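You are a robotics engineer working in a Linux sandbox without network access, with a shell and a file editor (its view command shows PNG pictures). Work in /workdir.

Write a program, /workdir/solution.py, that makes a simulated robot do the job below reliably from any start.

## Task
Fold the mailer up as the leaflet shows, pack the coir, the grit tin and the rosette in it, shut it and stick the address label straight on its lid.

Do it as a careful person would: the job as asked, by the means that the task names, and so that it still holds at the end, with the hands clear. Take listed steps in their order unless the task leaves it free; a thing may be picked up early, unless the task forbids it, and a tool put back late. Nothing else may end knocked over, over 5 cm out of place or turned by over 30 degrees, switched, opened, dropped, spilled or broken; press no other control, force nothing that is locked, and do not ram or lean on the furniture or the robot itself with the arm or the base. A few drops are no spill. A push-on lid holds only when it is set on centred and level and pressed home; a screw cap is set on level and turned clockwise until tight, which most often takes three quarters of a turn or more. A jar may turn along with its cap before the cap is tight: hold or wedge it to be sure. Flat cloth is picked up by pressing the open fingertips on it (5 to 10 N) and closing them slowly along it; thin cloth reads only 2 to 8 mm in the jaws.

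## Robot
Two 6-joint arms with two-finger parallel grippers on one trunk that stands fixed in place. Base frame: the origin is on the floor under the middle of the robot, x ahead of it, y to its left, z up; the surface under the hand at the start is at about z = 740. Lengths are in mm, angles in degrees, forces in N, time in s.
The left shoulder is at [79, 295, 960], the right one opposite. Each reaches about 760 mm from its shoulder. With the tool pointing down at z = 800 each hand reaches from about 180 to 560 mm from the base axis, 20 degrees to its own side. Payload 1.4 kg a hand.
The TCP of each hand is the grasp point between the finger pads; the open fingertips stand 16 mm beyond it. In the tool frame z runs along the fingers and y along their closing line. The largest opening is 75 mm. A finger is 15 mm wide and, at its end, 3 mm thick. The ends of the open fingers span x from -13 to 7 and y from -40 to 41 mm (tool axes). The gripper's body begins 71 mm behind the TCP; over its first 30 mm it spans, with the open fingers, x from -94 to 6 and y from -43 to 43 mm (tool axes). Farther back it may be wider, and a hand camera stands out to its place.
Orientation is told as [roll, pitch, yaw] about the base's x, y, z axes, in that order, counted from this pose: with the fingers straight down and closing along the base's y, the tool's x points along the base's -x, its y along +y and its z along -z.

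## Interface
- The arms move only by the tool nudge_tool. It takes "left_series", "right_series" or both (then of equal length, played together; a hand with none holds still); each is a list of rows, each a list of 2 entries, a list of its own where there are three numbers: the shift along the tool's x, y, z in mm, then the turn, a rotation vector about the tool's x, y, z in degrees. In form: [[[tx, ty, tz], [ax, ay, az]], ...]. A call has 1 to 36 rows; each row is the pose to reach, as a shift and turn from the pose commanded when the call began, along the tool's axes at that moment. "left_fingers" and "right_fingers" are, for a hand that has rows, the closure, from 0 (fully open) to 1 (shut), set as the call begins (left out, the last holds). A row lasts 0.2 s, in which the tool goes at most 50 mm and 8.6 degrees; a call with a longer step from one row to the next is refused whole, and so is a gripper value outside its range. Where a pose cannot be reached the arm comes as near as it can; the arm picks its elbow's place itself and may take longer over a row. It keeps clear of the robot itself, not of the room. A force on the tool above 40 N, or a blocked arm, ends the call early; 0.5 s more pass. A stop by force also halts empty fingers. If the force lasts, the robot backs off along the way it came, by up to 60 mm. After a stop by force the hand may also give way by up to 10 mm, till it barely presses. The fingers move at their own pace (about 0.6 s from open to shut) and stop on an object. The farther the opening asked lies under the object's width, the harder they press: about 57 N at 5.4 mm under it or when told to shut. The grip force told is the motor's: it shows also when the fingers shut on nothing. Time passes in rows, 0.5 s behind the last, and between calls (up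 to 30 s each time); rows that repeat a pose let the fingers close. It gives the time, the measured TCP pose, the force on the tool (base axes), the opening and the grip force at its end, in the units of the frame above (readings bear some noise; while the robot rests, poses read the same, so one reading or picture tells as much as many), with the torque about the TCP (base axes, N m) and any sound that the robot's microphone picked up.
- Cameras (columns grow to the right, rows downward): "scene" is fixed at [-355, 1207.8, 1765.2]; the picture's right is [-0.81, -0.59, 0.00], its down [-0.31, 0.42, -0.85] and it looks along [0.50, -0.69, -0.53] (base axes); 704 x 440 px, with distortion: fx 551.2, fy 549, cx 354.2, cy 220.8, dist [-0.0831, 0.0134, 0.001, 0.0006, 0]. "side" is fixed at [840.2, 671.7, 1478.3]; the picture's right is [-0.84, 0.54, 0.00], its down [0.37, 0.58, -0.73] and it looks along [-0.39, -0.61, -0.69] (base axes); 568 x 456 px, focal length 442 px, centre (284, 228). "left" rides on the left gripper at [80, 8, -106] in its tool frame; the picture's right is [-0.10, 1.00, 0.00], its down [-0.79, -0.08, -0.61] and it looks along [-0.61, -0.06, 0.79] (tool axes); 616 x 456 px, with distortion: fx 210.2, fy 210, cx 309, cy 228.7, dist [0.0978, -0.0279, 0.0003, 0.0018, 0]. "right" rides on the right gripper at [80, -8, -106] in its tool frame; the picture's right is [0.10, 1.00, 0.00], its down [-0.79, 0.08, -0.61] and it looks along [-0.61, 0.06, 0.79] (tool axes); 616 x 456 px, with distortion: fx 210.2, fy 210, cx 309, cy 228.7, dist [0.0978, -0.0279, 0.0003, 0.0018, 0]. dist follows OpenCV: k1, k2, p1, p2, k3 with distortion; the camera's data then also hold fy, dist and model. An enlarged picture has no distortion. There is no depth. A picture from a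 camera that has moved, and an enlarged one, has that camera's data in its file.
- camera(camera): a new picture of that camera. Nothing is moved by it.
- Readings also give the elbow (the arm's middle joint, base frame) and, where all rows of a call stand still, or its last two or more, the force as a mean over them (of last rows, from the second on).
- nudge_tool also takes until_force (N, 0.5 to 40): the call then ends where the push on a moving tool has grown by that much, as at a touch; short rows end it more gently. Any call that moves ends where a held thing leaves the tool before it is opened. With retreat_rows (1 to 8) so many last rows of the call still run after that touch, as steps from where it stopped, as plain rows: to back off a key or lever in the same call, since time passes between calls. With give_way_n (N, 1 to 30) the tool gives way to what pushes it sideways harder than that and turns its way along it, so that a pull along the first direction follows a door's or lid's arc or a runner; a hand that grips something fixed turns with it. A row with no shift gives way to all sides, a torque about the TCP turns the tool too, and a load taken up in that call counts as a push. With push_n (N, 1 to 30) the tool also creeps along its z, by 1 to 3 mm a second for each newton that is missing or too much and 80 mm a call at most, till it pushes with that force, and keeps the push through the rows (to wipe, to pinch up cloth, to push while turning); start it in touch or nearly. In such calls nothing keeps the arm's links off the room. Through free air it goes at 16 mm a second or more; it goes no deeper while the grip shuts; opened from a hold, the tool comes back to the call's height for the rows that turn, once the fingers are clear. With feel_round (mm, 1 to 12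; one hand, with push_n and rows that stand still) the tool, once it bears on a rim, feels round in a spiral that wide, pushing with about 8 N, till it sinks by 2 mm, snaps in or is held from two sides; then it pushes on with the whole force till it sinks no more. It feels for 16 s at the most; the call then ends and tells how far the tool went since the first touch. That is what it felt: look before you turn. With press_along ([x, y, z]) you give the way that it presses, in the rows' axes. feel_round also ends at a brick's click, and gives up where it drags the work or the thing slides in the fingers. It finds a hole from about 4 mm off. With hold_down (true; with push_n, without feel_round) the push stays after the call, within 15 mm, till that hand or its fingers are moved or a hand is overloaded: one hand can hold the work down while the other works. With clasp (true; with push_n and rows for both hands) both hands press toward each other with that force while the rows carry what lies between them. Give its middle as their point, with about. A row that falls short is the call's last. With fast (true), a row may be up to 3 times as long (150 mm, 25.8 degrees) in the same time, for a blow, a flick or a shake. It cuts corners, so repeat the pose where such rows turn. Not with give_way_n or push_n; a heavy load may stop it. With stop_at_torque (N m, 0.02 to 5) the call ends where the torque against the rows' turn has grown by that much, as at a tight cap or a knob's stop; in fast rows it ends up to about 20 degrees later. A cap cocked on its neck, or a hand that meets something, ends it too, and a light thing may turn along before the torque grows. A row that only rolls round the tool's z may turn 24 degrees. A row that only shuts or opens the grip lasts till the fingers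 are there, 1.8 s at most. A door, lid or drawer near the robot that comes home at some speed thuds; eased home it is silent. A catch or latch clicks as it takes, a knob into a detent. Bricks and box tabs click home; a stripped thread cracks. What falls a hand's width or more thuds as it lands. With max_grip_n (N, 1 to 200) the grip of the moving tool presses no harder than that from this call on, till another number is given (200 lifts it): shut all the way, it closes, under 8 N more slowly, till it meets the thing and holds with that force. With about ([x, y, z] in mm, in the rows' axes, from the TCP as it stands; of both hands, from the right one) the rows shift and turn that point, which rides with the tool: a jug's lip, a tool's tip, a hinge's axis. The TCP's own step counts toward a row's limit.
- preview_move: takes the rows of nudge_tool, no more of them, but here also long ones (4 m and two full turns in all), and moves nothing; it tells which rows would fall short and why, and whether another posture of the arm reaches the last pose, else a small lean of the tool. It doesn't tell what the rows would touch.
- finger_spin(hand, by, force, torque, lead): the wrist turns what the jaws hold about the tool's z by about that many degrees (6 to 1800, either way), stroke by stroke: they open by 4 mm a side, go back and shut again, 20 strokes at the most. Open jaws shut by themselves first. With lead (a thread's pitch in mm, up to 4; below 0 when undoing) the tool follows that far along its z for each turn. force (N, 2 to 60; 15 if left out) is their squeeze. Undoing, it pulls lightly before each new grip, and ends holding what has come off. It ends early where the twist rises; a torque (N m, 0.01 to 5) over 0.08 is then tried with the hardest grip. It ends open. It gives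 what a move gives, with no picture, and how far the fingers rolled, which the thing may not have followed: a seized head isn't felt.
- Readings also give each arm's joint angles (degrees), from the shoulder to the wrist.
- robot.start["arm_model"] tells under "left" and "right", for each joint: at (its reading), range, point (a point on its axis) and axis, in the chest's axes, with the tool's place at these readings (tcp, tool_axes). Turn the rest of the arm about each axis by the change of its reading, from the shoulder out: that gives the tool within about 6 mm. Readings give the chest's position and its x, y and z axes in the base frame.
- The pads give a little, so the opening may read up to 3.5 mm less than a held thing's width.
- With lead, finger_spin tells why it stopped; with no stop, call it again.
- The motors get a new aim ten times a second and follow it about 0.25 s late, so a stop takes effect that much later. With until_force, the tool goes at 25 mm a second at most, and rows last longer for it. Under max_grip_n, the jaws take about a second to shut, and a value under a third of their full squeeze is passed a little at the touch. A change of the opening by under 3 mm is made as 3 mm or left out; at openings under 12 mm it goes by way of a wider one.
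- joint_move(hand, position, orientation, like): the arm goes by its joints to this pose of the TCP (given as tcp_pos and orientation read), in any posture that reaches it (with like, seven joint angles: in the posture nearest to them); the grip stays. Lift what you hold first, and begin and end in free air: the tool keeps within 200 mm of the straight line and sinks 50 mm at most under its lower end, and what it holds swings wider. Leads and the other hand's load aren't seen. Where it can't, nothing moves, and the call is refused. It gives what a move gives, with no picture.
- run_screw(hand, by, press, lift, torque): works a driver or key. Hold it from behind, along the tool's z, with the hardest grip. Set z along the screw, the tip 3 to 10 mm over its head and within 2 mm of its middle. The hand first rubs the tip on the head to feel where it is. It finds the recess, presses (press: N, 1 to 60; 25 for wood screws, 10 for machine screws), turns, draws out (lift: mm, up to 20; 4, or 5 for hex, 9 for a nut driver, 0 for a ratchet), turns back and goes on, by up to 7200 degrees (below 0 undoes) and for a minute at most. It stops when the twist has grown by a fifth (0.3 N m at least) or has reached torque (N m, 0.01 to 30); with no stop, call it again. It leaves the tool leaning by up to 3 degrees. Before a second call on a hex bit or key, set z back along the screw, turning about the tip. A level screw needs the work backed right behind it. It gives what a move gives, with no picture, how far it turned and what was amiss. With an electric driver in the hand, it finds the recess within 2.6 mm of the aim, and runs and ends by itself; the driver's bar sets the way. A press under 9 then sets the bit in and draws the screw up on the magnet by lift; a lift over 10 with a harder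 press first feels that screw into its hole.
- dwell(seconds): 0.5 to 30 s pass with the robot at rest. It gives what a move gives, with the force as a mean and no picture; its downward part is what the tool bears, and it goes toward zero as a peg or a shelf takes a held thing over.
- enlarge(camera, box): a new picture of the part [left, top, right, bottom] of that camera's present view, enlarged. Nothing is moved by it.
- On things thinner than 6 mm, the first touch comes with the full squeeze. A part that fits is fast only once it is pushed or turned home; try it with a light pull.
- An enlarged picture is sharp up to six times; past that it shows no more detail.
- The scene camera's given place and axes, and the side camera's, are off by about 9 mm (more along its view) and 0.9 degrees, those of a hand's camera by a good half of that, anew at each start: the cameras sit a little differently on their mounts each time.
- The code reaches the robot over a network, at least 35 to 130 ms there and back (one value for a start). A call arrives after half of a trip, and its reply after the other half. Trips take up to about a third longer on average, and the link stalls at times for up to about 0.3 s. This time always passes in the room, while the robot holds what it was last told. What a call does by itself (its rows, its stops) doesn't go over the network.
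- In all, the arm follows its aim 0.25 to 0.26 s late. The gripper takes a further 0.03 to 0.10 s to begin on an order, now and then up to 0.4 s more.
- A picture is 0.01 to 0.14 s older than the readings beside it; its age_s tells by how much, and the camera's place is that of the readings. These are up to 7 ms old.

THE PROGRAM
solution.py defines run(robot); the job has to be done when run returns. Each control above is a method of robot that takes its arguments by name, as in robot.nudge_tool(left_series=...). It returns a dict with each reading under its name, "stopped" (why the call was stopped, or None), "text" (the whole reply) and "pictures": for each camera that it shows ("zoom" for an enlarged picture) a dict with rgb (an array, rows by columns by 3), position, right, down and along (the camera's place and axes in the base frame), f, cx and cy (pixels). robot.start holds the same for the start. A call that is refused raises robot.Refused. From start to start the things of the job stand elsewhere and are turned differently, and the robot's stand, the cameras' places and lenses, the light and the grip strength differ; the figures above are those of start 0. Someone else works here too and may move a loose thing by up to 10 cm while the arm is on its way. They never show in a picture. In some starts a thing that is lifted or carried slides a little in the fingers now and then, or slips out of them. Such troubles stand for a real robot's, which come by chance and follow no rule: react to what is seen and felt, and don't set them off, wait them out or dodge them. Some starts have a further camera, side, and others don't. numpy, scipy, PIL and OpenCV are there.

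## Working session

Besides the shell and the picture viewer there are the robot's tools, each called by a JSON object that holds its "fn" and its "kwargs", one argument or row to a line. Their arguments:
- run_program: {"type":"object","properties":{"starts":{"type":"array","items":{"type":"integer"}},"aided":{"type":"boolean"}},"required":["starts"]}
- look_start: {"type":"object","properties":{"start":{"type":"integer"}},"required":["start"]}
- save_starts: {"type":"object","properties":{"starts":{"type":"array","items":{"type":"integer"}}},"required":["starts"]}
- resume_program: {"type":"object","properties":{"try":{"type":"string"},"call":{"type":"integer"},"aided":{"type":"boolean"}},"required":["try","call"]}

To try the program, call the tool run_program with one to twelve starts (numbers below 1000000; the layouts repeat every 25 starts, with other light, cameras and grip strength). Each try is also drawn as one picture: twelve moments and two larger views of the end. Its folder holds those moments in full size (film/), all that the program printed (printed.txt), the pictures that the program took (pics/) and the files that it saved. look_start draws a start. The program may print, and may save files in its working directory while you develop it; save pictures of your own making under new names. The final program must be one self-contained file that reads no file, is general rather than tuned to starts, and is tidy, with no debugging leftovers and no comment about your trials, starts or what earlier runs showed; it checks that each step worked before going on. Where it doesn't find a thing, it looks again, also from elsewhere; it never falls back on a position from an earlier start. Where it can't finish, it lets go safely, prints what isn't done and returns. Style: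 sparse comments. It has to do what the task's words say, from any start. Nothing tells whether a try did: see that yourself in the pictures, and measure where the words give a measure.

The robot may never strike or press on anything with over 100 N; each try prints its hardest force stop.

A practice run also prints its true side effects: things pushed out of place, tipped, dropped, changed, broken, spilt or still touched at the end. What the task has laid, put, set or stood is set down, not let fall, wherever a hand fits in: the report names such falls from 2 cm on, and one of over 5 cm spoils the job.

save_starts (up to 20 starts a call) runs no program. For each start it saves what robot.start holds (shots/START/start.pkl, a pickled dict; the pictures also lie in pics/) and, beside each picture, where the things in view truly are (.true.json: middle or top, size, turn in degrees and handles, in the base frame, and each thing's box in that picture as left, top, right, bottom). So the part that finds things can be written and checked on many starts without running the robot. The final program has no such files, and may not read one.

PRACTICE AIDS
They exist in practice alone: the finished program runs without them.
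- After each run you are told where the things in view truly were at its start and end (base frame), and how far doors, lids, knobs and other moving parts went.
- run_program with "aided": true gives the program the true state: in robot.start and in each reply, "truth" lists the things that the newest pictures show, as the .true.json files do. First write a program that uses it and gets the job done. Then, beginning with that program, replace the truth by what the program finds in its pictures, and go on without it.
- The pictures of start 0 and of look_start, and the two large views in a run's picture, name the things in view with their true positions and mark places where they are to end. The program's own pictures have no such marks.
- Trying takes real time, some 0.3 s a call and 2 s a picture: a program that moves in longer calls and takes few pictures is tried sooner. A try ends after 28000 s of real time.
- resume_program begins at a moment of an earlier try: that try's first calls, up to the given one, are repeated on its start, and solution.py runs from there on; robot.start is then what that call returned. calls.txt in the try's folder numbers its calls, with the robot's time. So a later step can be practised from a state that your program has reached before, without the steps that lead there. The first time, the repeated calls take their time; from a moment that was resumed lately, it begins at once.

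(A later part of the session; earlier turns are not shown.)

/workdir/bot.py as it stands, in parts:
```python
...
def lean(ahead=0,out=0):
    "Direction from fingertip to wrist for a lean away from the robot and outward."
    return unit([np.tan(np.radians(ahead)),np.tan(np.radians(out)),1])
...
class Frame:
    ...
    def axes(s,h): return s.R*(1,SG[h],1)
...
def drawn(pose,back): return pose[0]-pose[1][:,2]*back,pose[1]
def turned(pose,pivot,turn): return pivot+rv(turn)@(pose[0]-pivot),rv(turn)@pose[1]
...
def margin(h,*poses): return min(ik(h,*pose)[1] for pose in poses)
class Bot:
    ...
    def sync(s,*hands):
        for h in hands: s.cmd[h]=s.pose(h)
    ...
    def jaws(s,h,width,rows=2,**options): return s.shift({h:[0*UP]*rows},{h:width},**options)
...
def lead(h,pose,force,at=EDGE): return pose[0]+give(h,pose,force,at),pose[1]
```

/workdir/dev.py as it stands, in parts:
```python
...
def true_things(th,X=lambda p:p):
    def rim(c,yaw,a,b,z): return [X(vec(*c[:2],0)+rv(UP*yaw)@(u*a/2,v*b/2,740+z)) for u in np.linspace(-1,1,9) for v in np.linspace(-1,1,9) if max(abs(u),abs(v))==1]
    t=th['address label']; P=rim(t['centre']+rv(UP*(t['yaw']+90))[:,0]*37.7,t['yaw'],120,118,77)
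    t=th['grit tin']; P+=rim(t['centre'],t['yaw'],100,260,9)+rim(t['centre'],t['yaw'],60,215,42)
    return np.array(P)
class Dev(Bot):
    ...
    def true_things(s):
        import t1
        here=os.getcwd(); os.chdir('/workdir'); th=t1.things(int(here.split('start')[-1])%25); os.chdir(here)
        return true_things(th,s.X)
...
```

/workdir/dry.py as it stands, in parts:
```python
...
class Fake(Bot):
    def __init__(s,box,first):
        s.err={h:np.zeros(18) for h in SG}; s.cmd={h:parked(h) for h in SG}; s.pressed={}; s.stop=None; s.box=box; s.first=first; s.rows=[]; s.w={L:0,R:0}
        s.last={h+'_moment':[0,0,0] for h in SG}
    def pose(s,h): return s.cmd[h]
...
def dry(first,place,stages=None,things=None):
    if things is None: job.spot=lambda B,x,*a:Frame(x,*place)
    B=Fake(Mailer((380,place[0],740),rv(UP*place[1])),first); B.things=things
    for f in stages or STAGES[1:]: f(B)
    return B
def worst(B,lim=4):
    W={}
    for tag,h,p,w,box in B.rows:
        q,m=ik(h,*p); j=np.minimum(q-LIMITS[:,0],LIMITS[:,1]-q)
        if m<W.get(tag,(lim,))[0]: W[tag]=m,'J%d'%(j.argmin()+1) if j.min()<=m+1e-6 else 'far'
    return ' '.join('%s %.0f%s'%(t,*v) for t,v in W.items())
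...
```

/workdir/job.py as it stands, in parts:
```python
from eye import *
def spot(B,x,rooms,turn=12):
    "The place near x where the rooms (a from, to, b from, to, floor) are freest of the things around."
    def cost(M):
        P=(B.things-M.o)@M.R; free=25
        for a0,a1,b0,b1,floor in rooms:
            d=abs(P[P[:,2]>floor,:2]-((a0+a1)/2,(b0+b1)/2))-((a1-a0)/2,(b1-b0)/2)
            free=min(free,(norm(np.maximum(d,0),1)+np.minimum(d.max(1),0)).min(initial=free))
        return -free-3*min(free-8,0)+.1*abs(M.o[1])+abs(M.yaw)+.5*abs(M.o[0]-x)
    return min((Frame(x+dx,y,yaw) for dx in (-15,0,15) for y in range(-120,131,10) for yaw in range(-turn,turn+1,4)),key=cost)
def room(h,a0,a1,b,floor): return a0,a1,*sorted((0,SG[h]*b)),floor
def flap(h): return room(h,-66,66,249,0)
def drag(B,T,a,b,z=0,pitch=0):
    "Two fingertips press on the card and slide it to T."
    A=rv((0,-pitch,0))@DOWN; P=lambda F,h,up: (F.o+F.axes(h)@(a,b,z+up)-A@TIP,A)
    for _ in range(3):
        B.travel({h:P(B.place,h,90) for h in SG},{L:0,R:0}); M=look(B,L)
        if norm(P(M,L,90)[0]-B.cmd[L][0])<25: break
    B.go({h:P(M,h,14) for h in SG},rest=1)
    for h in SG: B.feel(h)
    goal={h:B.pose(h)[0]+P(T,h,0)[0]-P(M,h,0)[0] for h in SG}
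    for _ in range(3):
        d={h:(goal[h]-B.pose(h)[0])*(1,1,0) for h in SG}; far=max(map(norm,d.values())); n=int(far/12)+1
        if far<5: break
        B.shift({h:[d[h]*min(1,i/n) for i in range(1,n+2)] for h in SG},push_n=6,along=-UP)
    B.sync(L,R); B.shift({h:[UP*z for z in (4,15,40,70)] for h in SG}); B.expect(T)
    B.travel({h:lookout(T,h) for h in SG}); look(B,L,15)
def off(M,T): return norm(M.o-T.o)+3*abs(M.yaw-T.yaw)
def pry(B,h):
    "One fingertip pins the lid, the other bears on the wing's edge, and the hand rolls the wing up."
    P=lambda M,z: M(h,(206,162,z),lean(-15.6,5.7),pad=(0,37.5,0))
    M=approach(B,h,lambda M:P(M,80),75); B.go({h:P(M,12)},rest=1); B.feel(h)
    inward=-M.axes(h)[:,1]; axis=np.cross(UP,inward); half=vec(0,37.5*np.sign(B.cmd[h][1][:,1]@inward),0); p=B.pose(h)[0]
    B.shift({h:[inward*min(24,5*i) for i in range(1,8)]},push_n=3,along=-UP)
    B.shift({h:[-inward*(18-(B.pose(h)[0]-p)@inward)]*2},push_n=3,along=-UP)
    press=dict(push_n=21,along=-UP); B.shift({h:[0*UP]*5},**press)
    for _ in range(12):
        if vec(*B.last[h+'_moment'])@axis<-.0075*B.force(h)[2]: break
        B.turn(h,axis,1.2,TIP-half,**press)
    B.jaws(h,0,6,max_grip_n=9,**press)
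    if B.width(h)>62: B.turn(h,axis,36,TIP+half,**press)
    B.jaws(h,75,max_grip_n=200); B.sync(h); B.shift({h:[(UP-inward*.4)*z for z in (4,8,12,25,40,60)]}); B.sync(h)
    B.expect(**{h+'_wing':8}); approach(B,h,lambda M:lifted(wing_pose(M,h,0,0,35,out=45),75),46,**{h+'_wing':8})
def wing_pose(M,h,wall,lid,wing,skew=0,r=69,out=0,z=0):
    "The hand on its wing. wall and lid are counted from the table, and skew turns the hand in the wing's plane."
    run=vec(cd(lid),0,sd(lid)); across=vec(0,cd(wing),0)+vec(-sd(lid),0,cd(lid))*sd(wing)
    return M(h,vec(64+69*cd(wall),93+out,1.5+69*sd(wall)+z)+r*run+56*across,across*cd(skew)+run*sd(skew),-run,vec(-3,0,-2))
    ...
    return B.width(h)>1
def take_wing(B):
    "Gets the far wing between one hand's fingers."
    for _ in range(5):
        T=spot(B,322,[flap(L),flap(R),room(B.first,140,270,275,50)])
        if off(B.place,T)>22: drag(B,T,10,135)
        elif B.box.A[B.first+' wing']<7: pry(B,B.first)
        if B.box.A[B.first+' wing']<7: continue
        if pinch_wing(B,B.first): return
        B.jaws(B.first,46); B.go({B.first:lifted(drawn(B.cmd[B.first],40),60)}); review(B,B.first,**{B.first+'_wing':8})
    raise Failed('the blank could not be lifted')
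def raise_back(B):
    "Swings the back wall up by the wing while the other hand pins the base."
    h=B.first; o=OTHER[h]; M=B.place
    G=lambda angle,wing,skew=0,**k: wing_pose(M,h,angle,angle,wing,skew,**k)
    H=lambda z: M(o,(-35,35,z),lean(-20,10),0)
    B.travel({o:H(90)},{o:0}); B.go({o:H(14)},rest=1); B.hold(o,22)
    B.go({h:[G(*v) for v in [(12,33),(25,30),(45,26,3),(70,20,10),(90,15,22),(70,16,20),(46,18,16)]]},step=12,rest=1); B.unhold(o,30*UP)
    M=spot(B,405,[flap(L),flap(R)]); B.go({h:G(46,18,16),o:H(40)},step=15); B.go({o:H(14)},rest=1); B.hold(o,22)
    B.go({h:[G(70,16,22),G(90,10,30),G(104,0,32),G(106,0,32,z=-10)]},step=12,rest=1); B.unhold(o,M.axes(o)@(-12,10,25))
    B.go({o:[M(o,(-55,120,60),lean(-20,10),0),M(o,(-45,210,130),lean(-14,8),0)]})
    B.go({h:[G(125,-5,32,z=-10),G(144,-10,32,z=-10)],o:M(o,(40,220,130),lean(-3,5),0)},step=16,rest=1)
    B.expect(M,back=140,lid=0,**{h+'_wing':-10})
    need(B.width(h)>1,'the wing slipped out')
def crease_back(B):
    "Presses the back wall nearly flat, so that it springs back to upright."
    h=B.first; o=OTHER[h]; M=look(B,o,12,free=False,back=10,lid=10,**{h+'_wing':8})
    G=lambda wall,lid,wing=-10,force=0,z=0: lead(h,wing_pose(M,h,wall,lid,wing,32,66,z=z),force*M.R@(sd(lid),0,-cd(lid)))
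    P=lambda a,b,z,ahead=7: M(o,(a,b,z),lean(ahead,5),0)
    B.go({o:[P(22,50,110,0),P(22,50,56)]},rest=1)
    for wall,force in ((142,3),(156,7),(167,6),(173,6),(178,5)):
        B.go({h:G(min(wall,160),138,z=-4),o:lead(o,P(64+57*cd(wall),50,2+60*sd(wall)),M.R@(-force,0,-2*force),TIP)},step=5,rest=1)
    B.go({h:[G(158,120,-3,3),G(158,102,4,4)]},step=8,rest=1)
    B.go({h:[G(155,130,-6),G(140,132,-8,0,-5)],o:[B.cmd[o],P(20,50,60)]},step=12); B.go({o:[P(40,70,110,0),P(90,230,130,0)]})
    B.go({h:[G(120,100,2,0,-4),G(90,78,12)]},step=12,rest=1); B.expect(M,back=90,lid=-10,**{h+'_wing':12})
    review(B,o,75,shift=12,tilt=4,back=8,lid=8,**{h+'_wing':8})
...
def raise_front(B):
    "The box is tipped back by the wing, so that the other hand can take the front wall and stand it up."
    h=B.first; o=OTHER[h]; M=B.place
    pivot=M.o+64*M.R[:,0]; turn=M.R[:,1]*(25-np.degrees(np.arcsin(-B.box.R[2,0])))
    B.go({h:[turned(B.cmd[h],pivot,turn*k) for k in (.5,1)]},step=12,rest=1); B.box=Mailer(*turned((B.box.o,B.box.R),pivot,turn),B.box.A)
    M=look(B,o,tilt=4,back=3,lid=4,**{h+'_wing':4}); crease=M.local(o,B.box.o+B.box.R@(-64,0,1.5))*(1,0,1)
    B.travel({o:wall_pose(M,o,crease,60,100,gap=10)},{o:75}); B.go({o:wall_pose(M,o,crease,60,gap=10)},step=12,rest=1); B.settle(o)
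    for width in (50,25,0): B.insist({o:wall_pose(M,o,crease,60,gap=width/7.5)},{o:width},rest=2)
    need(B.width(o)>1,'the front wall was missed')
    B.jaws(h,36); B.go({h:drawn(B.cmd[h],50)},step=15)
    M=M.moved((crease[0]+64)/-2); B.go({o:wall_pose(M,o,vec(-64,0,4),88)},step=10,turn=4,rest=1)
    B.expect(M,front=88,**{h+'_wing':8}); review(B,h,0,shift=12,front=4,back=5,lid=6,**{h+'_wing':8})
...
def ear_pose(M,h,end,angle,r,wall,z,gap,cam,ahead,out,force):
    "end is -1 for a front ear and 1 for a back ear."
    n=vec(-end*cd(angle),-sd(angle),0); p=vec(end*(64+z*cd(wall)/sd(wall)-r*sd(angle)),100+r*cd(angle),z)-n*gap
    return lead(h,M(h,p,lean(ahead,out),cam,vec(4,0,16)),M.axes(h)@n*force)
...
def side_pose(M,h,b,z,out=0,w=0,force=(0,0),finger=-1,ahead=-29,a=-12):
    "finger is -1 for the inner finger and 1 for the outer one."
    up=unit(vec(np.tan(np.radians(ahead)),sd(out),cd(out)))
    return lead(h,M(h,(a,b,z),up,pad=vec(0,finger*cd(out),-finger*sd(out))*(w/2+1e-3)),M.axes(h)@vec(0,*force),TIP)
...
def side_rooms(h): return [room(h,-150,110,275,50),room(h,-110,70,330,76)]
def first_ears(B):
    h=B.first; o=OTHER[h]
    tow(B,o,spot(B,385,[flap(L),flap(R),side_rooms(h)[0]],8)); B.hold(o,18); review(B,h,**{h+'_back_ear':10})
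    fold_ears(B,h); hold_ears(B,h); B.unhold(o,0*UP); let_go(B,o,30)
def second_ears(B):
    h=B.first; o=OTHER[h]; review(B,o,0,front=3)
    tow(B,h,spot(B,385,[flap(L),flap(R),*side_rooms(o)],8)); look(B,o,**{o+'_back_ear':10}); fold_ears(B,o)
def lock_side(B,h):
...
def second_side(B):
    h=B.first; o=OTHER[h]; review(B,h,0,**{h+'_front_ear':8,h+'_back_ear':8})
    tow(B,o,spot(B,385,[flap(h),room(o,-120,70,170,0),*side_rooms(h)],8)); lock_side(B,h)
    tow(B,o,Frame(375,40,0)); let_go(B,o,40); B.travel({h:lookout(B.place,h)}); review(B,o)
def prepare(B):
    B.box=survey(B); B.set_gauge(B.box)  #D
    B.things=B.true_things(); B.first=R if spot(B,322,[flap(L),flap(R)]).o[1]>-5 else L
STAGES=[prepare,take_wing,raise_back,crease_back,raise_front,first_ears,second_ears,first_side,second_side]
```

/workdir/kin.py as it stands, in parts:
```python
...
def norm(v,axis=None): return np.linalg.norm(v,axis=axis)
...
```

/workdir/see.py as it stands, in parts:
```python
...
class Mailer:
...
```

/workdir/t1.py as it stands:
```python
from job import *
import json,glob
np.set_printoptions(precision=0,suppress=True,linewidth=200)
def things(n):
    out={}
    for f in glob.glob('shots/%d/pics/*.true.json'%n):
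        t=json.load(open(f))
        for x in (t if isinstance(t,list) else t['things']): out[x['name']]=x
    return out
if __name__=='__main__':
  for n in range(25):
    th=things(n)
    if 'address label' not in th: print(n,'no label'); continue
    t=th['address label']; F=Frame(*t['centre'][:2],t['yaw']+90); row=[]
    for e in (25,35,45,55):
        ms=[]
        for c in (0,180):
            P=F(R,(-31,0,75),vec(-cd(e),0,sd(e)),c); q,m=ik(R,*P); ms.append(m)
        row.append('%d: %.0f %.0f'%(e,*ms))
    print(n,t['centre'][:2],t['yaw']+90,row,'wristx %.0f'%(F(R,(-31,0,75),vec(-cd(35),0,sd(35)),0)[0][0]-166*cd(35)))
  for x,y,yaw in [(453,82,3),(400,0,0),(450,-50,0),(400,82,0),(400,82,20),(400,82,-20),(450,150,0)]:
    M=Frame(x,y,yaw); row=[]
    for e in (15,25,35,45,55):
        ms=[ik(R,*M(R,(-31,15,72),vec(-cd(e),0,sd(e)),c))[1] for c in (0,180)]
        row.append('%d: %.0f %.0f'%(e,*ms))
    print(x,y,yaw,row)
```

```bash
cd /workdir; ls; grep -n "def " steps.py; sed -n 1,200p steps.py | cut -c1-240 | head -120
```

```text
__pycache__
bot.py
cat.py
chk.py
ck
core.py
crop.py
dev.py
dry.py
eye.py
job.py
job_old.py
keep
kin.py
lg
lib0.py
lint.py
model.py
pics
plotlay.py
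runs
see.py
shots
solution.py
start0
steps.py
t1.py
t2.py
t3.py
t4.py
t5.py
t6.py
t7.py
v
vis.py
2:def drag(B,M,T,pts=(10,135,0)):
13:def hinge(a,b,th,r,rw=0,e=0):
17:def wing_pose(M,wall,lid,e,inc=0,rw=56,d=(0,0,0),r=69):
20:def pinch_wing(B,M,e=35):
26:def carry(B,M,ahead=80):
42:def flatten(B,M0):
56:def wing_pry(B,M):
59:def pry(B,M,h,edge,d,cam,side=0,angle=40,s=lambda t:0,wait=0,force=24,grip=9,w=75):
79:def front_pose(M,th,r,f,ta,tb=12,az=35,b=42):
82:def front_push(B,M):
99:def heading(c): return vec(sd(c),cd(c),0)
100:def ear_pose(M,h,e,eps,r,wall=78,z=32,off=4,c=205,ta=-6,tb=12,F=0):
104:def hold_pose(M,h,z): return M(h,(10,10,z),lean(-8,30),heading(-20))
105:def ears(B,M,h,which=((-1,'front'),(1,'back'))):
117:def mid_hold(M,h,z): return M(h,(-25,35,z),lean(-10,12))
118:def side_pose(M,h,b,z,tb,w=0,F=(0,0),k=-1,ta=-15,a=-12):
122:def watch(B,M,h,side=None):
124:    def s(t,h=h):
129:def hold_ears(B,M,h):
133:def side_wall(B,M,h,tilt=7):
145:def need(B,name,least):
147:def side_pry(B,M,h):
150:def front_pry(B,M):
153:def park(B,*hs):
156:def wall_grip(M,h,th,r=46,inc=0,b=58,d=(0,0,0)):
158:def front_grip(B,M,h,e=47,w=60,inc=22,b=50):
172:def tow(B,h,M,T,force=3):
176:def back_ear(B,M,h,start=-35,wall=84):
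178:    def P(eps,r=45,off=4,F=2,z=36):
185:def front_ear(B,M,h,wall=80):
192:def roll(B,M,h):
201:def stand_back(B,M,h):
from core import *
def drag(B,M,T,pts=(10,135,0)):
    at=lambda F,h,z: (F(h,vec(*pts)+UP*z)[0]+(F.R@R0-R0)@TIP,R0)
    B.go({h:[at(M,h,70),at(M,h,14)] for h in SG},{h:0 for h in SG},rest=1)
    for h in SG: B.feel(h)
    goal={h:B.pose(h)[0]+at(T,h,0)[0]-at(M,h,0)[0] for h in SG}
    for i in range(4):
        d={h:(goal[h]-B.pose(h)[0])*[1,1,0] for h in SG}; far=max(np.linalg.norm(v) for v in d.values())
        if far<4: break
        n=int(far/12)+1
        B.shift({h:[d[h]*min(1,i/n) for i in range(1,n+2)] for h in SG},push_n=6); B.st(T,'drag',L,at=TIP)
    B.sync(L,R); B.shift({h:[UP*z for z in (4,15,40,70,70)] for h in SG}); B.sync(L,R); B.st(T,'up',L,at=TIP)
def hinge(a,b,th,r,rw=0,e=0):
    "a point of the lid assembly and its axes, with the back wall at th degrees"
    rh=vec(cd(th),0,sd(th)); n=vec(-sd(th),0,cd(th)); w=vec(0,cd(e),0)+n*sd(e)
    return vec(a,b,1.5)+r*rh+rw*w,rh,n,w
def wing_pose(M,wall,lid,e,inc=0,rw=56,d=(0,0,0),r=69):
    p,rh,n,w=hinge(64+69*cd(wall),93,lid,r,rw,e)
    return M(L,p+UP*69*sd(wall)+d,w*cd(inc)+rh*sd(inc),-rh,vec(-3,0,-2))
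def pinch_wing(B,M,e=35):
    s=lambda t: B.st(M,t,L,'left lid wing','lid','back wall')
    G=lambda *a,**k: wing_pose(M,*a,**k)
    B.go({L:[G(0,0,e,d=(0,34,70)),G(0,0,e,d=(0,32,3))]},{L:46},rest=1); B.settle({L:G(0,0,e,d=(0,32,0))}); s('set')
    B.go({L:G(0,0,e)},step=8,rest=1); s('in')
    B.go({L:G(0,0,e)},{L:0},rest=4); s('shut')
def carry(B,M,ahead=80):
    s=lambda t: B.st(M,t,L,'left lid wing','lid','back wall','left back ear')
    G=lambda th,e,inc=0,**k: wing_pose(M,th,th,e,inc,**k)
    H=lambda z: M(R,(-35,35,z),lean(-20,10),(0,1,0))
    B.go({R:[H(90),H(14)]},{R:0},rest=1); B.hold(R,22); s('held')
    B.go({L:[G(*v) for v in [(12,33),(25,30),(45,26,3),(70,20,10),(90,15,22),(70,16,20),(46,18,16)]]},step=12,rest=1); s('rest')
    B.unhold(R,30*UP); s('free')
    M=Frame(*(M.o+M.R@(ahead,0,0))[:2],M.yaw)
    B.go({L:G(46,18,16),R:H(40)},step=15); s('moved')
    B.go({R:H(14)},rest=1); B.hold(R,22); s('held')
    B.go({L:[G(*v) for v in [(70,16,22),(90,10,30),(104,0,32)]]+[G(106,0,32,d=(0,0,-10))]},step=12,rest=1); s(106)
    B.unhold(R,M.R@(-12,-10,25)); s('free')
    P=lambda a,b,z: M(R,(a,b,z),lean(-3,5),heading(0))
    B.go({R:[M(R,(-55,120,60),lean(-20,10),heading(0)),M(R,(-45,210,130),lean(-14,8),heading(0))]}); s('away')
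    B.go({L:[G(125,-5,32,d=(0,0,-10)),G(144,-10,32,d=(0,0,-10))],R:P(40,220,130)},step=16,rest=1); s(142)
    return M
def flatten(B,M0):
    M=B.truth(); s=lambda t: B.st(M0,t,L,'left lid wing','lid','back wall','left back ear'); r=lambda t: B.st(M,t,R,'back wall','lid','right back ear',at=TIP)
    G=lambda wall,lid,e=-10,f=0,dz=0: lead(L,wing_pose(M,wall,lid,e,32,r=66,d=(0,0,dz)),f*M.R@(sd(lid),0,-cd(lid)))
    P=lambda a,b,z,ta=7: M(R,(a,b,z),lean(ta,5),heading(0))
    B.go({R:[P(22,50,110,0),P(22,50,56)]},rest=1); s('on'); r('on')
    for th,f in ((142,3),(156,7),(167,6),(173,6),(178,5)):
        B.go({L:G(min(th,160),138,dz=-4),R:lead(R,P(64+57*cd(th),50,2+60*sd(th)),M.R@(-f,0,-2*f),TIP)},step=5,rest=1); r(th)
    B.go({L:[G(158,120,-3,3),G(158,102,4,4)]},step=8,rest=1); s('bent'); r('bent')
    B.zoom('scene',M.o+(40,0,60),130,'s1')
    B.go({L:[G(155,130,-6),G(140,132,-8,0,-5)],R:[B.cmd[R],P(20,50,60)]},step=12); s('eased')
    B.go({R:[P(40,70,110,0),P(90,230,130,0)]}); s('off')
    B.go({L:[G(120,100,2,0,-4),G(94,70,12,0,-3)]},step=12,rest=1); s('up')
    p,T=B.cmd[L]; B.go({L:(p,T)},{L:36},rest=2); B.go({L:(p-T[:,2]*45,T)},step=15,rest=1); s('off')
    B.zoom('scene',M.o+(40,0,60),130,'s2')
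def wing_pry(B,M):
    s=lambda t: B.st(M,t,L,'left lid wing','lid',at=TIP)
    pry(B,M,L,(206,154),(0,-1,0),(-1,0,0),side=.28,angle=36,s=s)
def pry(B,M,h,edge,d,cam,side=0,angle=40,s=lambda t:0,wait=0,force=24,grip=9,w=75):
    "one fingertip pins the card at a crease, the other squeezes the flap's edge, and the hand rolls the flap up"
    d=vec(*d); up=unit(UP-d*.1+vec(*cam)*side)
    W=lambda z: M(h,vec(*edge,z)-d*8,up,cam,TIP,pad=-d*w/2)
    B.go({h:[W(100),W(12)]},{h:w},rest=1)
    d=M.axes(h)@d; ax=np.cross(UP,d); k=np.sign(B.cmd[h][1][:,1]@d); outer,inner=TIP-(0,w/2*k,0),TIP+(0,w/2*k,0)
    B.feel(h); s('down'); p0=B.pose(h)[0]
    B.shift({h:[d*min(24,5*i) for i in range(1,8)]},push_n=3,along=-UP); s('slid')
    B.shift({h:[-d*(18-(B.pose(h)[0]-p0)@d)]*2},push_n=3,along=-UP); s('eased')
    B.shift({h:[0*UP]*5},push_n=force,along=-UP); s('pressed')
    for i in range(12):
        share=.5-np.array(B.last[h+'_moment'])@ax/(w/1000*B.F(h)[2]); print(' %.2f'%share,end='')
        if share>.6: break
        B.turn(h,ax,1.2,outer,push_n=force,along=-UP,rest=1)
    B.shift({h:[0*UP]*6},{h:0},push_n=force,along=-UP,max_grip_n=grip); s('shut')
    if B.width(h)<62: raise SystemExit('missed')
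    B.turn(h,ax,angle,inner,step=3,push_n=force,along=-UP); s('roll')
    if wait: B.note(B.r.dwell(seconds=wait)); s('wait')
    B.shift({h:[0*UP]*2},{h:75},max_grip_n=200); s('open')
    B.sync(h); B.shift({h:[(UP-d*.4)*z for z in (4,8,12,25,40)]}); B.sync(h); s('off')
def front_pose(M,th,r,f,ta,tb=12,az=35,b=42):
    n=vec(sd(th),0,cd(th))
    return lead(L,M(L,vec(-64-r*cd(th),b,1.5+r*sd(th))-n*3,lean(ta,tb),heading(az),EDGE),M.R@n*f)
def front_push(B,M):
    s=lambda t: B.st(M,t,L,'front wall','back wall','left front ear')
    W=lambda a,z,fa=0,fz=0,tb=15: lead(L,M(L,(a,40,z),lean(-18,tb),heading(0),EDGE,pad=(-15,0,0)),M.R@(fa,0,fz))
    H=lambda a,z: M(R,(a,25,z),lean(-3,14),heading(0))
    B.go({L:[W(-125,100),W(-144,60),W(-144,8)],R:[H(-30,130),H(5,80),H(19,14)]},{L:30,R:0},rest=1); B.settle({L:W(-144,3)}); s('near')
    B.hold(R,26); B.st(M,'held',R,'back wall',at=TIP)
    B.go({L:W(-130,2,5)},step=6,rest=1); s('under')
    B.go({L:[W(*v) for v in [(-126,15,6,3),(-117,27,6,3,18),(-97,35,6,3,24),(-76,44,6.5,2,30)]]},step=6,rest=1); s('up')
    B.go({L:[W(-105,50,0,0,24),W(-112,80),W(-138,75)]},step=15); s('out')
    P=lambda *a,**k: front_pose(M,*a,**k)
    B.go({L:[P(25,85,0,-24,az=0),P(28,72,0,-24,az=0)]},{L:0},rest=1); s('behind')
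    for w in [[(40,58,2,-25,12,5),(65,52,5,-30,12,15),(90,50,6,-36,12,25)],[(120,51,6,-38)],[(140,52,10,-38)],[(150,53,20,-36)],[(158,53,25,-34)],[(164,53,25,-34)]]:
        B.go({L:[P(*v) for v in w]},step=6,rest=1); s(w[-1][0])
    B.zoom('scene',M.o+(0,0,40),130,'s1')
    B.go({L:[P(150,53,8,-36),P(130,53,0,-38),P(90,55,0,-36,12,25),P(60,80,0,-30,12,10),P(70,140,0,-20,12,0)]},step=15,rest=1); s('off')
    B.unhold(R,M.R@(-15,0,100)); s('free')
    B.zoom('scene',M.o+(0,0,40),130,'s2')
def heading(c): return vec(sd(c),cd(c),0)
def ear_pose(M,h,e,eps,r,wall=78,z=32,off=4,c=205,ta=-6,tb=12,F=0):
    "e is -1 for a front ear and 1 for a back ear"
    n=vec(-e*cd(eps),-sd(eps),0); p=vec(e*(64+z/np.tan(np.radians(wall))-r*sd(eps)),100+r*cd(eps),z)-n*off
    return lead(h,M(h,p,lean(ta,tb),heading(c),vec(4,0,16)),M.axes(h)@n*F)
def hold_pose(M,h,z): return M(h,(10,10,z),lean(-8,30),heading(-20))
def ears(B,M,h,which=((-1,'front'),(1,'back'))):
    o=OTHER[h]
    B.go({h:M(h,(-90,165,130),lean(-6,8),heading(205)),o:[hold_pose(M,o,130),hold_pose(M,o,14)]},{h:0,o:0},rest=1); B.hold(o,26)
    for e,n in which:
        s=lambda t: B.st(M,t,h,'%s %s ear'%(h,n),n+' wall',at=vec(4,0,16))
        c=198 if e<0 else 190
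        P=lambda eps,r,off=4,F=2,z=36: ear_pose(M,h,e,eps,r,78,z,off,c,-6-max(0,e)*eps/13,8+eps/10,F)
        B.go({h:[P(0,52,22,0,100),P(0,50,22,0)] if e<0 else [P(20,80,-20,0,85),P(0,82,42,0,85),P(0,80,42,0),P(0,52,42,0),P(0,50,10,0)]},rest=1)
        B.go({h:[P(*v) for v in [(20,48),(45,46),(70,45),(90,44),(120,44),(150,44)]]},step=8,rest=1); s('in')
        B.go({h:[P(110,44,4,0),P(70,48,8,0),P(55,55,12,0),P(55,55,12,0,90)]},step=15,rest=1); s('off')
    B.zoom('scene',M.o+(0,0,40),130,'s'+h)
    B.unhold(o,110*UP)
def mid_hold(M,h,z): return M(h,(-25,35,z),lean(-10,12))
def side_pose(M,h,b,z,tb,w=0,F=(0,0),k=-1,ta=-15,a=-12):
    "k is -1 for the inner finger and 1 for the outer one"
    up=unit(vec(0,sd(tb),cd(tb))+(np.tan(np.radians(ta)),0,0))
```

```bash
cd /workdir; cat > t8.py <<'E'
from dry import *
for first,y,yaw in [(L,0,0),(L,50,0),(L,110,0),(L,80,-10),(L,80,10),(L,-50,0)]:
    print(first,y,yaw,worst(dry(first,(y,yaw))))
import t1,dev,importlib
E
python3 t8.py; cat > t9.py <<'E'
from job import *
import t1,dev
class Z: pass
for n in range(25):
    th=t1.things(n); B=Z()
    try: B.things=dev.true_things(th)
    except KeyError as e: print(n,e); continue
    m=th['mailer']
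    f=lambda M:'%.0f %.0f %.0f'%(*M.o[:2],M.yaw)
    print(n,'at %.0f %.0f %.0f'%(*m['centre'][:2],m['yaw']+90),'|',f(spot(B,322,[flap(L),flap(R)])),'|',f(spot(B,322,[flap(L),flap(R),room(R,140,270,275,50)])),'|',f(spot(B,322,[flap(L),flap(R),room(L,140,270,275,50)])),'|',f(spot(B,405,[flap(L),flap(R)])),'| feeder %.0f %.0f board %.0f %.0f %.0f'%(*B.things[:32,:2].mean(0),*th['grit tin']['centre'][:2],th['grit tin']['yaw']))
E
python3 t9.py
```

```text
left 0 0 pry:41L -31far pry:42L -31far pry:43L -26far raise_front:96L -10J4 raise_front:101L -19J4 raise_front:103L -17J4
left 50 0 pry:41L -14far pry:42L -14far pry:43L -18far raise_back:70L 3far crease_back:83L 4J6 raise_front:96L -18J4 raise_front:101L -26J4 raise_front:103L -23J4
left 110 0 pry:43L -16far pinch_wing:50L -10J4 pinch_wing:51L -4J4 raise_back:70L -14J4 raise_back:71L -13J4 raise_back:73L -26J6 crease_back:81R -12far crease_back:83L -26J6 crease_back:83R -11far crease_back:84L -21J6 crease_back:85L -19J6 crease_back:85R -12far crease_back:86L -14J6 raise_front:96L -25J4 raise_front:101L -32J4 raise_front:103L -29J4
left 80 -10 pry:41L -5far pry:42L -5far pry:43L -32far pinch_wing:50L -23far pinch_wing:51L -22far raise_back:69L -10far raise_back:70L -32far raise_back:71L -24far raise_back:73L -36J6 crease_back:81R 3far crease_back:83L -36J6 crease_back:83R 4far crease_back:84L -30J6 crease_back:85L -28J6 crease_back:85R 3far crease_back:86L -23J6 raise_front:96L -37far raise_front:101L -50far raise_front:103L -38far fold_ear:119R 3J6 fold_ear:120R 2J6
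left 80 10 pry:41L -4J4 pry:42L -5J4 pry:43L -11J4 crease_back:81R -7far crease_back:83R -6far crease_back:85R -6far crease_back:87R 3J4 raise_front:101L -15J4 raise_front:103L -2J4
left -50 0 pry:39L 2far pry:40L 2far pry:41L -49far pry:42L -49far pry:43L -40far raise_front:96L -4far raise_front:101L -12far raise_front:103L -10J4
0 at 409 52 3 | 322 0 0 | 322 100 0 | 322 0 0 | 405 -10 -4 | feeder 532 -279 board 570 373 160
1 at 318 11 0 | 322 0 0 | 322 0 0 | 322 0 0 | 405 -20 0 | feeder 415 -377 board 428 317 78
2 at 303 32 15 | 322 0 4 | 322 0 4 | 322 0 4 | 405 -30 0 | feeder 390 -356 board 380 358 38
3 at 357 59 -19 | 322 0 0 | 322 60 0 | 322 0 0 | 405 30 0 | feeder 452 -318 board 462 390 -99
4 at 327 143 7 | 322 90 0 | 322 110 4 | 322 90 0 | 405 110 0 | feeder 427 -236 board 343 457 78
5 at 341 -81 -11 | 322 -90 0 | 322 -90 0 | 322 -90 0 | 405 -90 0 | feeder 408 -462 board 318 320 -179
6 at 356 -95 -15 | 322 -50 0 | 322 0 8 | 322 -50 0 | 390 -80 -12 | feeder 472 -388 board 490 326 -29
7 at 361 91 19 | 322 0 0 | 322 70 0 | 322 0 0 | 405 50 0 | feeder 491 -307 board 351 448 -81
8 at 404 69 -3 | 322 0 0 | 322 10 0 | 322 0 0 | 405 0 0 | feeder 514 -363 board 502 363 -100
9 at 307 79 -14 | 322 100 0 | 322 90 8 | 322 100 0 | 405 120 0 | feeder 424 -234 board 305 459 115
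10 at 325 -55 -22 | 322 0 0 | 322 10 0 | 322 0 0 | 405 0 0 | feeder 416 -358 board 437 347 -105
11 at 296 68 -33 | 322 50 0 | 322 50 4 | 322 50 0 | 405 70 0 | feeder 402 -283 board 359 429 -90
12 at 385 26 38 | 322 20 0 | 322 50 12 | 322 20 0 | 405 50 0 | feeder 474 -287 board 465 378 -93
13 at 409 68 -2 | 322 0 0 | 322 90 0 | 322 0 0 | 405 40 0 | feeder 540 -282 board 451 459 103
14 at 463 151 24 | 322 0 0 | 322 70 0 | 322 0 0 | 405 30 0 | feeder 504 -303 board 453 468 97
15 at 368 19 -1 | 322 20 0 | 322 30 0 | 322 20 0 | 405 20 0 | feeder 412 -327 board 398 415 -83
16 at 346 28 -25 | 322 -10 0 | 322 0 0 | 322 -10 0 | 405 0 0 | feeder 458 -378 board 351 370 115
17 at 335 -7 -23 | 322 -30 0 | 322 -30 4 | 322 -30 0 | 405 -10 0 | feeder 434 -380 board 307 309 103
18 at 304 53 -16 | 322 20 0 | 322 40 0 | 322 20 0 | 405 40 0 | feeder 409 -313 board 315 376 97
19 at 361 15 30 | 322 -30 0 | 322 -30 0 | 322 -30 0 | 405 -30 0 | feeder 475 -427 board 453 318 98
20 at 431 -41 -12 | 322 0 0 | 322 40 0 | 322 0 0 | 405 -40 0 | feeder 540 -349 board 498 362 -12
21 at 349 -58 -9 | 322 -40 0 | 322 -40 0 | 322 -40 0 | 405 -40 0 | feeder 416 -400 board 407 365 -41
22 at 338 28 -18 | 322 10 0 | 322 10 0 | 322 10 0 | 405 10 0 | feeder 425 -347 board 421 365 -89
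23 at 417 39 29 | 322 0 0 | 322 40 0 | 322 0 0 | 405 20 0 | feeder 488 -328 board 385 429 58
24 at 422 -97 31 | 322 0 0 | 322 0 0 | 322 0 0 | 405 0 4 | feeder 487 -418 board 625 229 -103
```

```bash
cd /workdir; python3 - <<'E'
s=open('job.py').read()
a=s.index('def spot'); b=s.index('def room')
s=s[:a]+'''def spot(B,x,rooms,poses=lambda M:[],turn=16):
    "The place near x where the rooms (a from, to, b from, to, floor) are free of things and the poses in reach."
    def crowding(M):
        P=(B.things-M.o)@M.R; free=25
        for a0,a1,b0,b1,floor in rooms:
            d=abs(P[P[:,2]>floor,:2]-((a0+a1)/2,(b0+b1)/2))-((a1-a0)/2,(b1-b0)/2)
            free=min(free,(norm(np.maximum(d,0),1)+np.minimum(d.max(1),0)).min(initial=free))
        return -free-3*min(free-8,0)+.1*abs(M.o[1])+abs(M.yaw)+.5*abs(M.o[0]-x)
    places=[Frame(x+dx,y,yaw) for dx in (-30,-15,0,15) for y in range(-130,141,10) for yaw in range(-turn,turn+1,4)]; best=np.inf,None
    for cost,M in sorted(zip(map(crowding,places),places),key=lambda c:c[0]):
        if cost>=best[0]: break
        cost+=4*max(0,5-min((margin(h,pose) for h,pose in poses(M)),default=5))
        if cost<best[0]: best=cost,M
    best[1].cost=best[0]
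    return best[1]
'''+s[b:]
s=s.replace('''def pry(B,h):
    "One fingertip pins the lid, the other bears on the wing's edge, and the hand rolls the wing up."
    P=lambda M,z: M(h,(206,162,z),lean(-15.6,5.7),pad=(0,37.5,0))
''','''def pry_pose(M,h,z,roll=0):
    return turned(M(h,(206,162,z),lean(-15.6,5.7),pad=(0,37.5,0)),M.o+M.axes(h)@(206,95,0),M.R[:,0]*SG[h]*roll)
def pry(B,h):
    "One fingertip pins the lid, the other bears on the wing's edge, and the hand rolls the wing up."
    P=lambda M,z: pry_pose(M,h,z)
''')
s=s.replace("for z in (4,8,12,25,40,60)]}); B.sync(h)","for z in (4,8,12,25,40)]}); B.sync(h)")
s=s.replace('''def take_wing(B):
    "Gets the far wing between one hand's fingers."
    for _ in range(5):
        T=spot(B,322,[flap(L),flap(R),room(B.first,140,270,275,50)])
''','''def wing_spot(B,h):
    poses=lambda M:[(h,pose) for pose in (pry_pose(M,h,0,42),wing_pose(M,h,0,0,35,out=32),wing_pose(M,h,45,45,26,3),wing_pose(M,h,70,70,20,10),wing_pose(M,h,46,46,18,16))]
    return spot(B,322,[flap(L),flap(R),room(h,140,270,275,50)],poses)
def crease_spot(B,h):
    o=OTHER[h]; grips=[(46,46,18,16),(144,144,-10,32),(90,78,12,32),(65,53,12,18)]
    return spot(B,405,[flap(L),flap(R)],lambda M:[(h,wing_pose(M,h,*v)) for v in grips]+[(o,crease_pose(M,o,22,50,56))])
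def crease_pose(M,h,a,b,z,ahead=7): return M(h,(a,b,z),lean(ahead,5),0)
def take_wing(B):
    "Gets a wing between one hand's fingers."
    B.first=min(SG,key=lambda h:wing_spot(B,h).cost+crease_spot(B,h).cost)
    for _ in range(5):
        T=wing_spot(B,B.first)
''')
s=s.replace("M=spot(B,405,[flap(L),flap(R)]); B.go({h:G(46,18,16)","M=crease_spot(B,h); B.go({h:G(46,18,16)")
s=s.replace("    P=lambda a,b,z,ahead=7: M(o,(a,b,z),lean(ahead,5),0)\n","    P=lambda *v: crease_pose(M,o,*v)\n")
s=s.replace('''    pivot=M.o+64*M.R[:,0]; turn=M.R[:,1]*(25-np.degrees(np.arcsin(-B.box.R[2,0])))
    B.go({h:[turned(B.cmd[h],pivot,turn*k) for k in (.5,1)]},step=12,rest=1); B.box=Mailer(*turned((B.box.o,B.box.R),pivot,turn),B.box.A)
''','''    more=25-np.degrees(np.arcsin(-B.box.R[2,0])); B.box=Mailer(*turned((B.box.o,B.box.R),M.o+64*M.R[:,0],M.R[:,1]*more),B.box.A)
    B.go({h:[wing_pose(M,h,90-more*k,78-more*k,12,32-14*k,66) for k in (.5,1)]},step=12,rest=1)
''')
s=s.replace("; B.first=R if spot(B,322,[flap(L),flap(R)]).o[1]>-5 else L","")
s=s.replace("side_rooms(h)[0]],8)","side_rooms(h)[0]],turn=8)").replace("*side_rooms(o)],8)","*side_rooms(o)],turn=8)").replace("*side_rooms(h)],8)","*side_rooms(h)],turn=8)")
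open('job.py','w').write(s)
s=open('dry.py').read()
s=s.replace("s.last={h+'_moment':[0,0,0] for h in SG}","s.last={L+'_moment':[-9,0,0],R+'_moment':[9,0,0]}")
open('dry.py','w').write(s)
E
cat > t9.py <<'E'
from dry import *
import t1,dev,time,sys
spots=[]; real=job.spot
f=lambda M:'%.0f,%.0f,%.0f'%(*M.o[:2],M.yaw)
for n in (map(int,sys.argv[1:]) if sys.argv[1:] else range(25)):
    th=t1.things(n); m=th['mailer']; t=time.time()
    B=Fake(Mailer((*m['centre'][:2],740),rv(UP*(m['yaw']+90))),L); B.things=dev.true_things(th); out=[]
    for st in STAGES[1:]: st(B); out.append(f(B.place))
    print(n,B.first[0],' '.join(o for i,o in enumerate(out) if i==0 or o!=out[i-1]),'|',worst(B,2))
E
python3 t9.py
```

```text
0 l 322,60,-0 390,10,-0 393,10,-0 385,0,-0 385,100,-0 375,40,-0 | pry:51L -7J4 raise_front:117L 1J4
1 r 307,-40,4 405,-20,-0 408,-20,-0 385,0,-0 385,-20,-0 375,40,-0 | pry:51R -7far raise_front:117R -12J4
2 l 322,30,12 405,-30,-0 408,-30,-0 385,-30,-4 355,40,8 375,40,-0 | 
3 l 322,60,-0 405,30,-0 408,30,-0 385,20,-0 385,80,-8 375,40,-0 | pry:51L -7J4 raise_front:117L -19J4 raise_front:119L -1J4
4 l 322,100,4 375,100,8 378,100,8 385,110,-8 355,140,-8 375,40,-0 | pry:51L -9J4 raise_back:89L -4J6 crease_back:97R -2far crease_back:99L -3J6 crease_back:99R -1far crease_back:100L 0J6 crease_back:101L 1J6 crease_back:101R -2J4 raise_front:117L -4J4 fold_ear:135R -4J6 fold_ear:136R -4J6 fold_ear:134R -4J6
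5 r 322,-90,-4 420,0,-12 423,-1,-12 385,-80,-0 385,-90,-0 375,40,-0 | pry:51R -8J4 crease_back:101L -1J4
6 l 322,40,8 405,-50,12 408,-49,12 385,-70,-8 355,-50,-8 375,40,-0 | 
7 l 322,60,-0 405,40,4 408,40,4 385,50,-0 385,120,-0 375,40,-0 | pry:51L -7J4 raise_front:117L 0J4
8 l 322,60,-0 405,0,-0 408,0,-0 385,0,-0 385,10,-4 375,40,-0 | pry:51L -7J4 raise_front:117L -0J4
9 l 322,100,4 375,90,8 378,90,8 385,110,-0 355,140,-8 375,40,-0 | pry:51L -9J4 crease_back:97R 1far crease_back:101R 2far raise_front:117L -1J4 fold_ear:135R -4J6 fold_ear:136R -4J6 fold_ear:134R -4J6
10 l 307,40,-0 405,0,-0 408,0,-0 385,0,-0 385,40,8 375,40,-0 | pry:51L -4J4 raise_front:117L -0J4
11 l 322,60,-0 390,60,4 393,60,4 385,70,-0 385,120,4 375,40,-0 | pry:51L -7J4 raise_front:117L -4J4
12 l 322,60,-0 405,50,4 408,50,4 385,50,-0 355,60,-8 375,40,-0 | pry:51L -7J4 raise_front:117L -4J4 raise_side:165R 1J4
13 l 322,60,-0 405,40,-0 408,40,-0 385,30,-0 385,80,-4 375,40,-0 | pry:51L -7J4 raise_front:117L -21J4 raise_front:119L -5J4
14 l 322,60,-0 405,30,-0 408,30,-0 385,30,-0 385,110,-0 375,40,-0 | drag:23R -44far drag:25R -42far drag:31R -32far pry:51L -7J4 raise_front:117L -19J4 raise_front:119L -1J4
15 l 322,60,-0 405,20,-0 408,20,-0 385,20,-0 385,90,-0 375,40,-0 | pry:51L -7J4 raise_front:117L -12J4
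16 l 307,0,12 405,0,-0 408,0,-0 385,0,-0 385,30,-8 375,40,-0 | raise_front:117L -0J4
17 r 307,-40,4 405,-10,-0 408,-10,-0 385,-10,-0 385,-20,-0 375,40,-0 | pry:51R -7far raise_front:117R -6J4
18 l 322,50,4 405,40,-0 408,40,-0 385,40,-0 385,80,-8 375,40,-0 | pry:51L -1J4 raise_front:117L -21J4 raise_front:119L -5J4
19 r 307,-40,-0 405,-30,-0 408,-30,-0 385,-30,-0 375,40,-0 | pry:51R -4J4 raise_front:117R -19J4 raise_front:119R -1J4
20 l 322,60,-0 405,-40,-0 408,-40,-0 385,-40,-0 385,-30,-8 375,40,-0 | pry:51L -7J4
21 r 307,-40,-0 405,-40,-0 408,-40,-0 385,-40,-0 375,40,-0 | pry:51R -4J4 raise_front:117R -21J4 raise_front:119R -5J4
22 l 307,40,-0 405,10,-0 408,10,-0 385,10,-0 355,50,-8 375,40,-0 | pry:51L -4J4 raise_front:117L -6J4 raise_side:165R 1J4
23 l 322,60,-0 405,20,-0 408,20,-0 385,20,-0 385,50,-8 375,40,-0 | drag:23R -3far drag:25R -1far pry:51L -7J4 raise_front:117L -12J4
24 l 322,60,-0 405,0,4 408,0,4 385,0,-0 375,40,-0 | pry:51L -7J4
```

```bash
cd /workdir; python3 - <<'E'
s=open('job.py').read()
a=s.index('    def crowding'); b=s.index('    places=')
s=s[:a]+'''    now=B.place; low=[r for r in rooms if not r[4]]
    def crowding(M):
        free=clearance(B,M,rooms); passing=min(clearance(B,Frame(*(now.o+(M.o-now.o)*k)[:2],now.yaw+(M.yaw-now.yaw)*k),low) for k in (.3,.65))
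        return -free+3*max(8-free,0)+3*max(3-passing,0)+.1*abs(M.o[1])+abs(M.yaw)+.5*abs(M.o[0]-x)
'''+s[b:]
s=s.replace('def spot(','''def clearance(B,M,rooms):
    "How far the things around stay from the rooms, each given as a from, to, b from, to, floor."
    P=(B.things-M.o)@M.R; free=25
    for a0,a1,b0,b1,floor in rooms:
        d=abs(P[P[:,2]>floor,:2]-((a0+a1)/2,(b0+b1)/2))-((a1-a0)/2,(b1-b0)/2)
        free=min(free,(norm(np.maximum(d,0),1)+np.minimum(d.max(1),0)).min(initial=free))
    return free
def spot(''',1).replace("where the rooms (a from, to, b from, to, floor) are free of things and the poses in reach","where the rooms are free and the poses in reach")
s=s.replace('''    A=rv((0,-pitch,0))@DOWN; P=lambda F,h,up: (F.o+F.axes(h)@(a,b,z+up)-A@TIP,A)
''','''    def P(F,h,up,pitch=None):
        A=rv((0,-(pitches[h] if pitch is None else pitch),0))@DOWN
        return F.o+F.axes(h)@(a,b,z+up)-A@TIP,A
    pitches={h:max((0,10,20,30),key=lambda v:min(8,margin(h,P(B.place,h,90,v),P(T,h,70,v)))) for h in SG}
''').replace("def drag(B,T,a,b,z=0,pitch=0)","def drag(B,T,a,b,z=0)")
s=s.replace("B.jaws(h,36); B.go({h:drawn(B.cmd[h],50)},step=15)\n    M=M.moved","B.jaws(h,36); B.go({h:drawn(wing_pose(M,h,90-more,78-more,16,30,66),40)},step=15)\n    M=M.moved")
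a=s.index('def ear_pose'); b=s.index('    behind=')
s=s[:a]+'''def ear_pose(M,h,end,wall,angle,r=45,gap=4,force=2,z=36):
    "end is -1 for a front ear and 1 for a back ear."
    grips=([240,240,228,212,202,200,200],[5,-10,-20,-27,-28,-31,-35],[34,34,32,30,22,20,20]) if end>0 else ([208]*7,[-6,-6,-5,-4,-2,-1,0],[8,8,10,13,15,18,21])
    cam,ahead,out=(np.interp(angle,[-55,0,30,60,90,120,150],v) for v in grips)
    n=vec(-end*cd(angle),-sd(angle),0); p=vec(end*(64+z*cd(wall)/sd(wall)-r*sd(angle)),100+r*cd(angle),z)-n*gap
    return lead(h,M(h,p,lean(ahead,out),cam,vec(4,0,16)),M.axes(h)@n*force)
def ear_reach(h): return lambda M:[(h,ear_pose(M,h,end,88,angle,force=0)) for end,angle in ((1,-35),(1,90),(1,176),(-1,0),(-1,176))]
def fold_ear(B,h,end):
    "Bends an ear far enough in to stay in."
    wall='back' if end>0 else 'front'; ear=h+' '+wall+' ear'; start=min(0,B.box.A[ear]); M=B.place
    P=lambda *v: ear_pose(M,h,end,B.box.A[wall],*v)
'''+s[b:]
s=s.replace("side_rooms(h)[0]],turn=8)","side_rooms(h)[0]],ear_reach(h))").replace("*side_rooms(o)],turn=8)","*side_rooms(o)],lambda M:ear_reach(o)(M)+side_reach(o)(M))").replace("*side_rooms(h)],turn=8)","*side_rooms(h)],side_reach(h))")
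s=s.replace("def first_ears","def side_reach(h): return lambda M:[(h,side_pose(M,h,*v)) for v in ((235,165,30),(262,80,58),(160,60,62),(54,72,45,75),(100,92))]\ndef first_ears")
open('job.py','w').write(s)
E
python3 t9.py
```

```text
0 l 322,60,-0 390,10,-0 393,10,-0 385,0,-0 385,100,-0 375,40,-0 | pry:59L -7J4 raise_front:125L -8J4
1 r 307,-40,4 405,-20,-0 408,-20,-0 385,0,-0 385,-20,-0 375,40,-0 | pry:59R -7far raise_front:125R -15J4 raise_front:127R -3J4
2 l 322,30,12 390,-30,-0 393,-30,-0 385,-30,-4 355,60,16 375,40,-0 | 
3 l 322,60,-0 405,30,-0 408,30,-0 385,20,-0 385,80,-8 375,40,-0 | pry:59L -7J4 raise_front:125L -16J4 raise_front:127L -6J4
4 l 322,100,4 375,100,8 378,100,8 385,110,-8 355,140,-8 375,40,-0 | pry:59L -9J4 raise_back:97L -4J6 crease_back:105R -2far crease_back:107L -3J6 crease_back:107R -1far crease_back:108L 0J6 crease_back:109L 1J6 crease_back:109R -2J4 raise_front:125L -1J4 fold_ear:144R -4J6 fold_ear:145R -4J6 fold_ear:143R -4J6
5 r 322,-90,-4 390,-70,-4 393,-70,-4 385,-80,-0 385,-90,-0 375,40,-0 | pry:59R -8J4 raise_front:125R -9J4
6 l 322,40,8 390,-50,16 393,-49,16 385,-50,8 355,-60,-12 375,40,-0 | 
7 l 322,60,-0 405,40,4 408,40,4 385,50,-0 385,120,-0 375,40,-0 | pry:59L -7J4 raise_front:125L -7J4
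8 l 322,60,-0 405,0,-0 408,0,-0 385,0,-0 385,10,-4 375,40,-0 | pry:59L -7J4 raise_front:125L -12J4 raise_front:127L 2J4
9 l 322,100,4 375,90,8 378,90,8 385,110,-0 355,130,-16 375,40,-0 | pry:59L -9J4 crease_back:105R 1far crease_back:109R 2far raise_front:125L 2J4 fold_ear:144R -16J6 fold_ear:145R -14J6 fold_ear:143R -18J6 fold_ears:152R -4J6 raise_side:174R -9J3
10 l 307,40,-0 405,0,-0 408,0,-0 385,0,-0 385,40,8 375,40,-0 | pry:59L -4J4 raise_front:125L -12J4 raise_front:127L 2J4
11 l 322,60,-0 390,60,4 393,60,4 385,70,-0 385,120,4 375,40,-0 | pry:59L -7J4 raise_front:125L -5J4
12 l 322,60,-0 405,50,4 408,50,4 385,50,-0 385,70,-12 375,40,-0 | pry:59L -7J4 raise_front:125L -12J4 fold_ear:144R 1J6 fold_ear:145R 1J6 raise_side:174R 2J4
13 l 322,60,-0 405,40,-0 408,40,-0 385,30,-0 385,80,-4 375,40,-0 | pry:59L -7J4 raise_front:125L -18J4 raise_front:127L -10J4
14 l 322,60,-0 405,30,-0 408,30,-0 385,30,-0 385,110,-0 375,40,-0 | pry:59L -7J4 raise_front:125L -16J4 raise_front:127L -6J4
15 l 322,60,-0 405,20,-0 408,20,-0 385,20,-0 385,90,-0 375,40,-0 | pry:59L -7J4 raise_front:125L -15J4 raise_front:127L -3J4
16 l 307,0,12 405,0,-0 408,0,-0 385,0,-0 385,30,-8 375,40,-0 | raise_front:125L -12J4 raise_front:127L 2J4
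17 r 307,-40,4 405,-10,-0 408,-10,-0 385,-10,-0 385,-20,-0 375,40,-0 | pry:59R -7far raise_front:125R -13J4 raise_front:127R -1J4
18 l 322,50,4 405,40,-0 408,40,-0 385,40,-0 385,80,-8 375,40,-0 | pry:59L -1J4 raise_front:125L -18J4 raise_front:127L -10J4
19 r 307,-40,-0 405,-30,-0 408,-30,-0 385,-30,-0 375,40,-0 | pry:59R -4J4 raise_front:125R -16J4 raise_front:127R -6J4
20 l 322,60,-0 405,-50,-0 408,-50,-0 385,-40,-0 385,-30,-8 375,40,-0 | pry:59L -7J4 raise_front:125L -4J4
21 r 307,-40,-0 405,-40,-0 408,-40,-0 385,-40,-0 375,40,-0 | pry:59R -4J4 raise_front:125R -18J4 raise_front:127R -10J4
22 l 307,40,-0 405,10,-0 408,10,-0 385,10,-0 385,60,-0 375,40,-0 | pry:59L -4J4 raise_front:125L -13J4 raise_front:127L -1J4
23 l 322,60,-0 405,20,-0 408,20,-0 385,20,-0 385,50,-8 375,40,-0 | pry:59L -7J4 raise_front:125L -15J4 raise_front:127L -3J4
24 l 322,60,-0 405,0,4 408,0,4 385,0,-0 375,40,-0 | pry:59L -7J4
```

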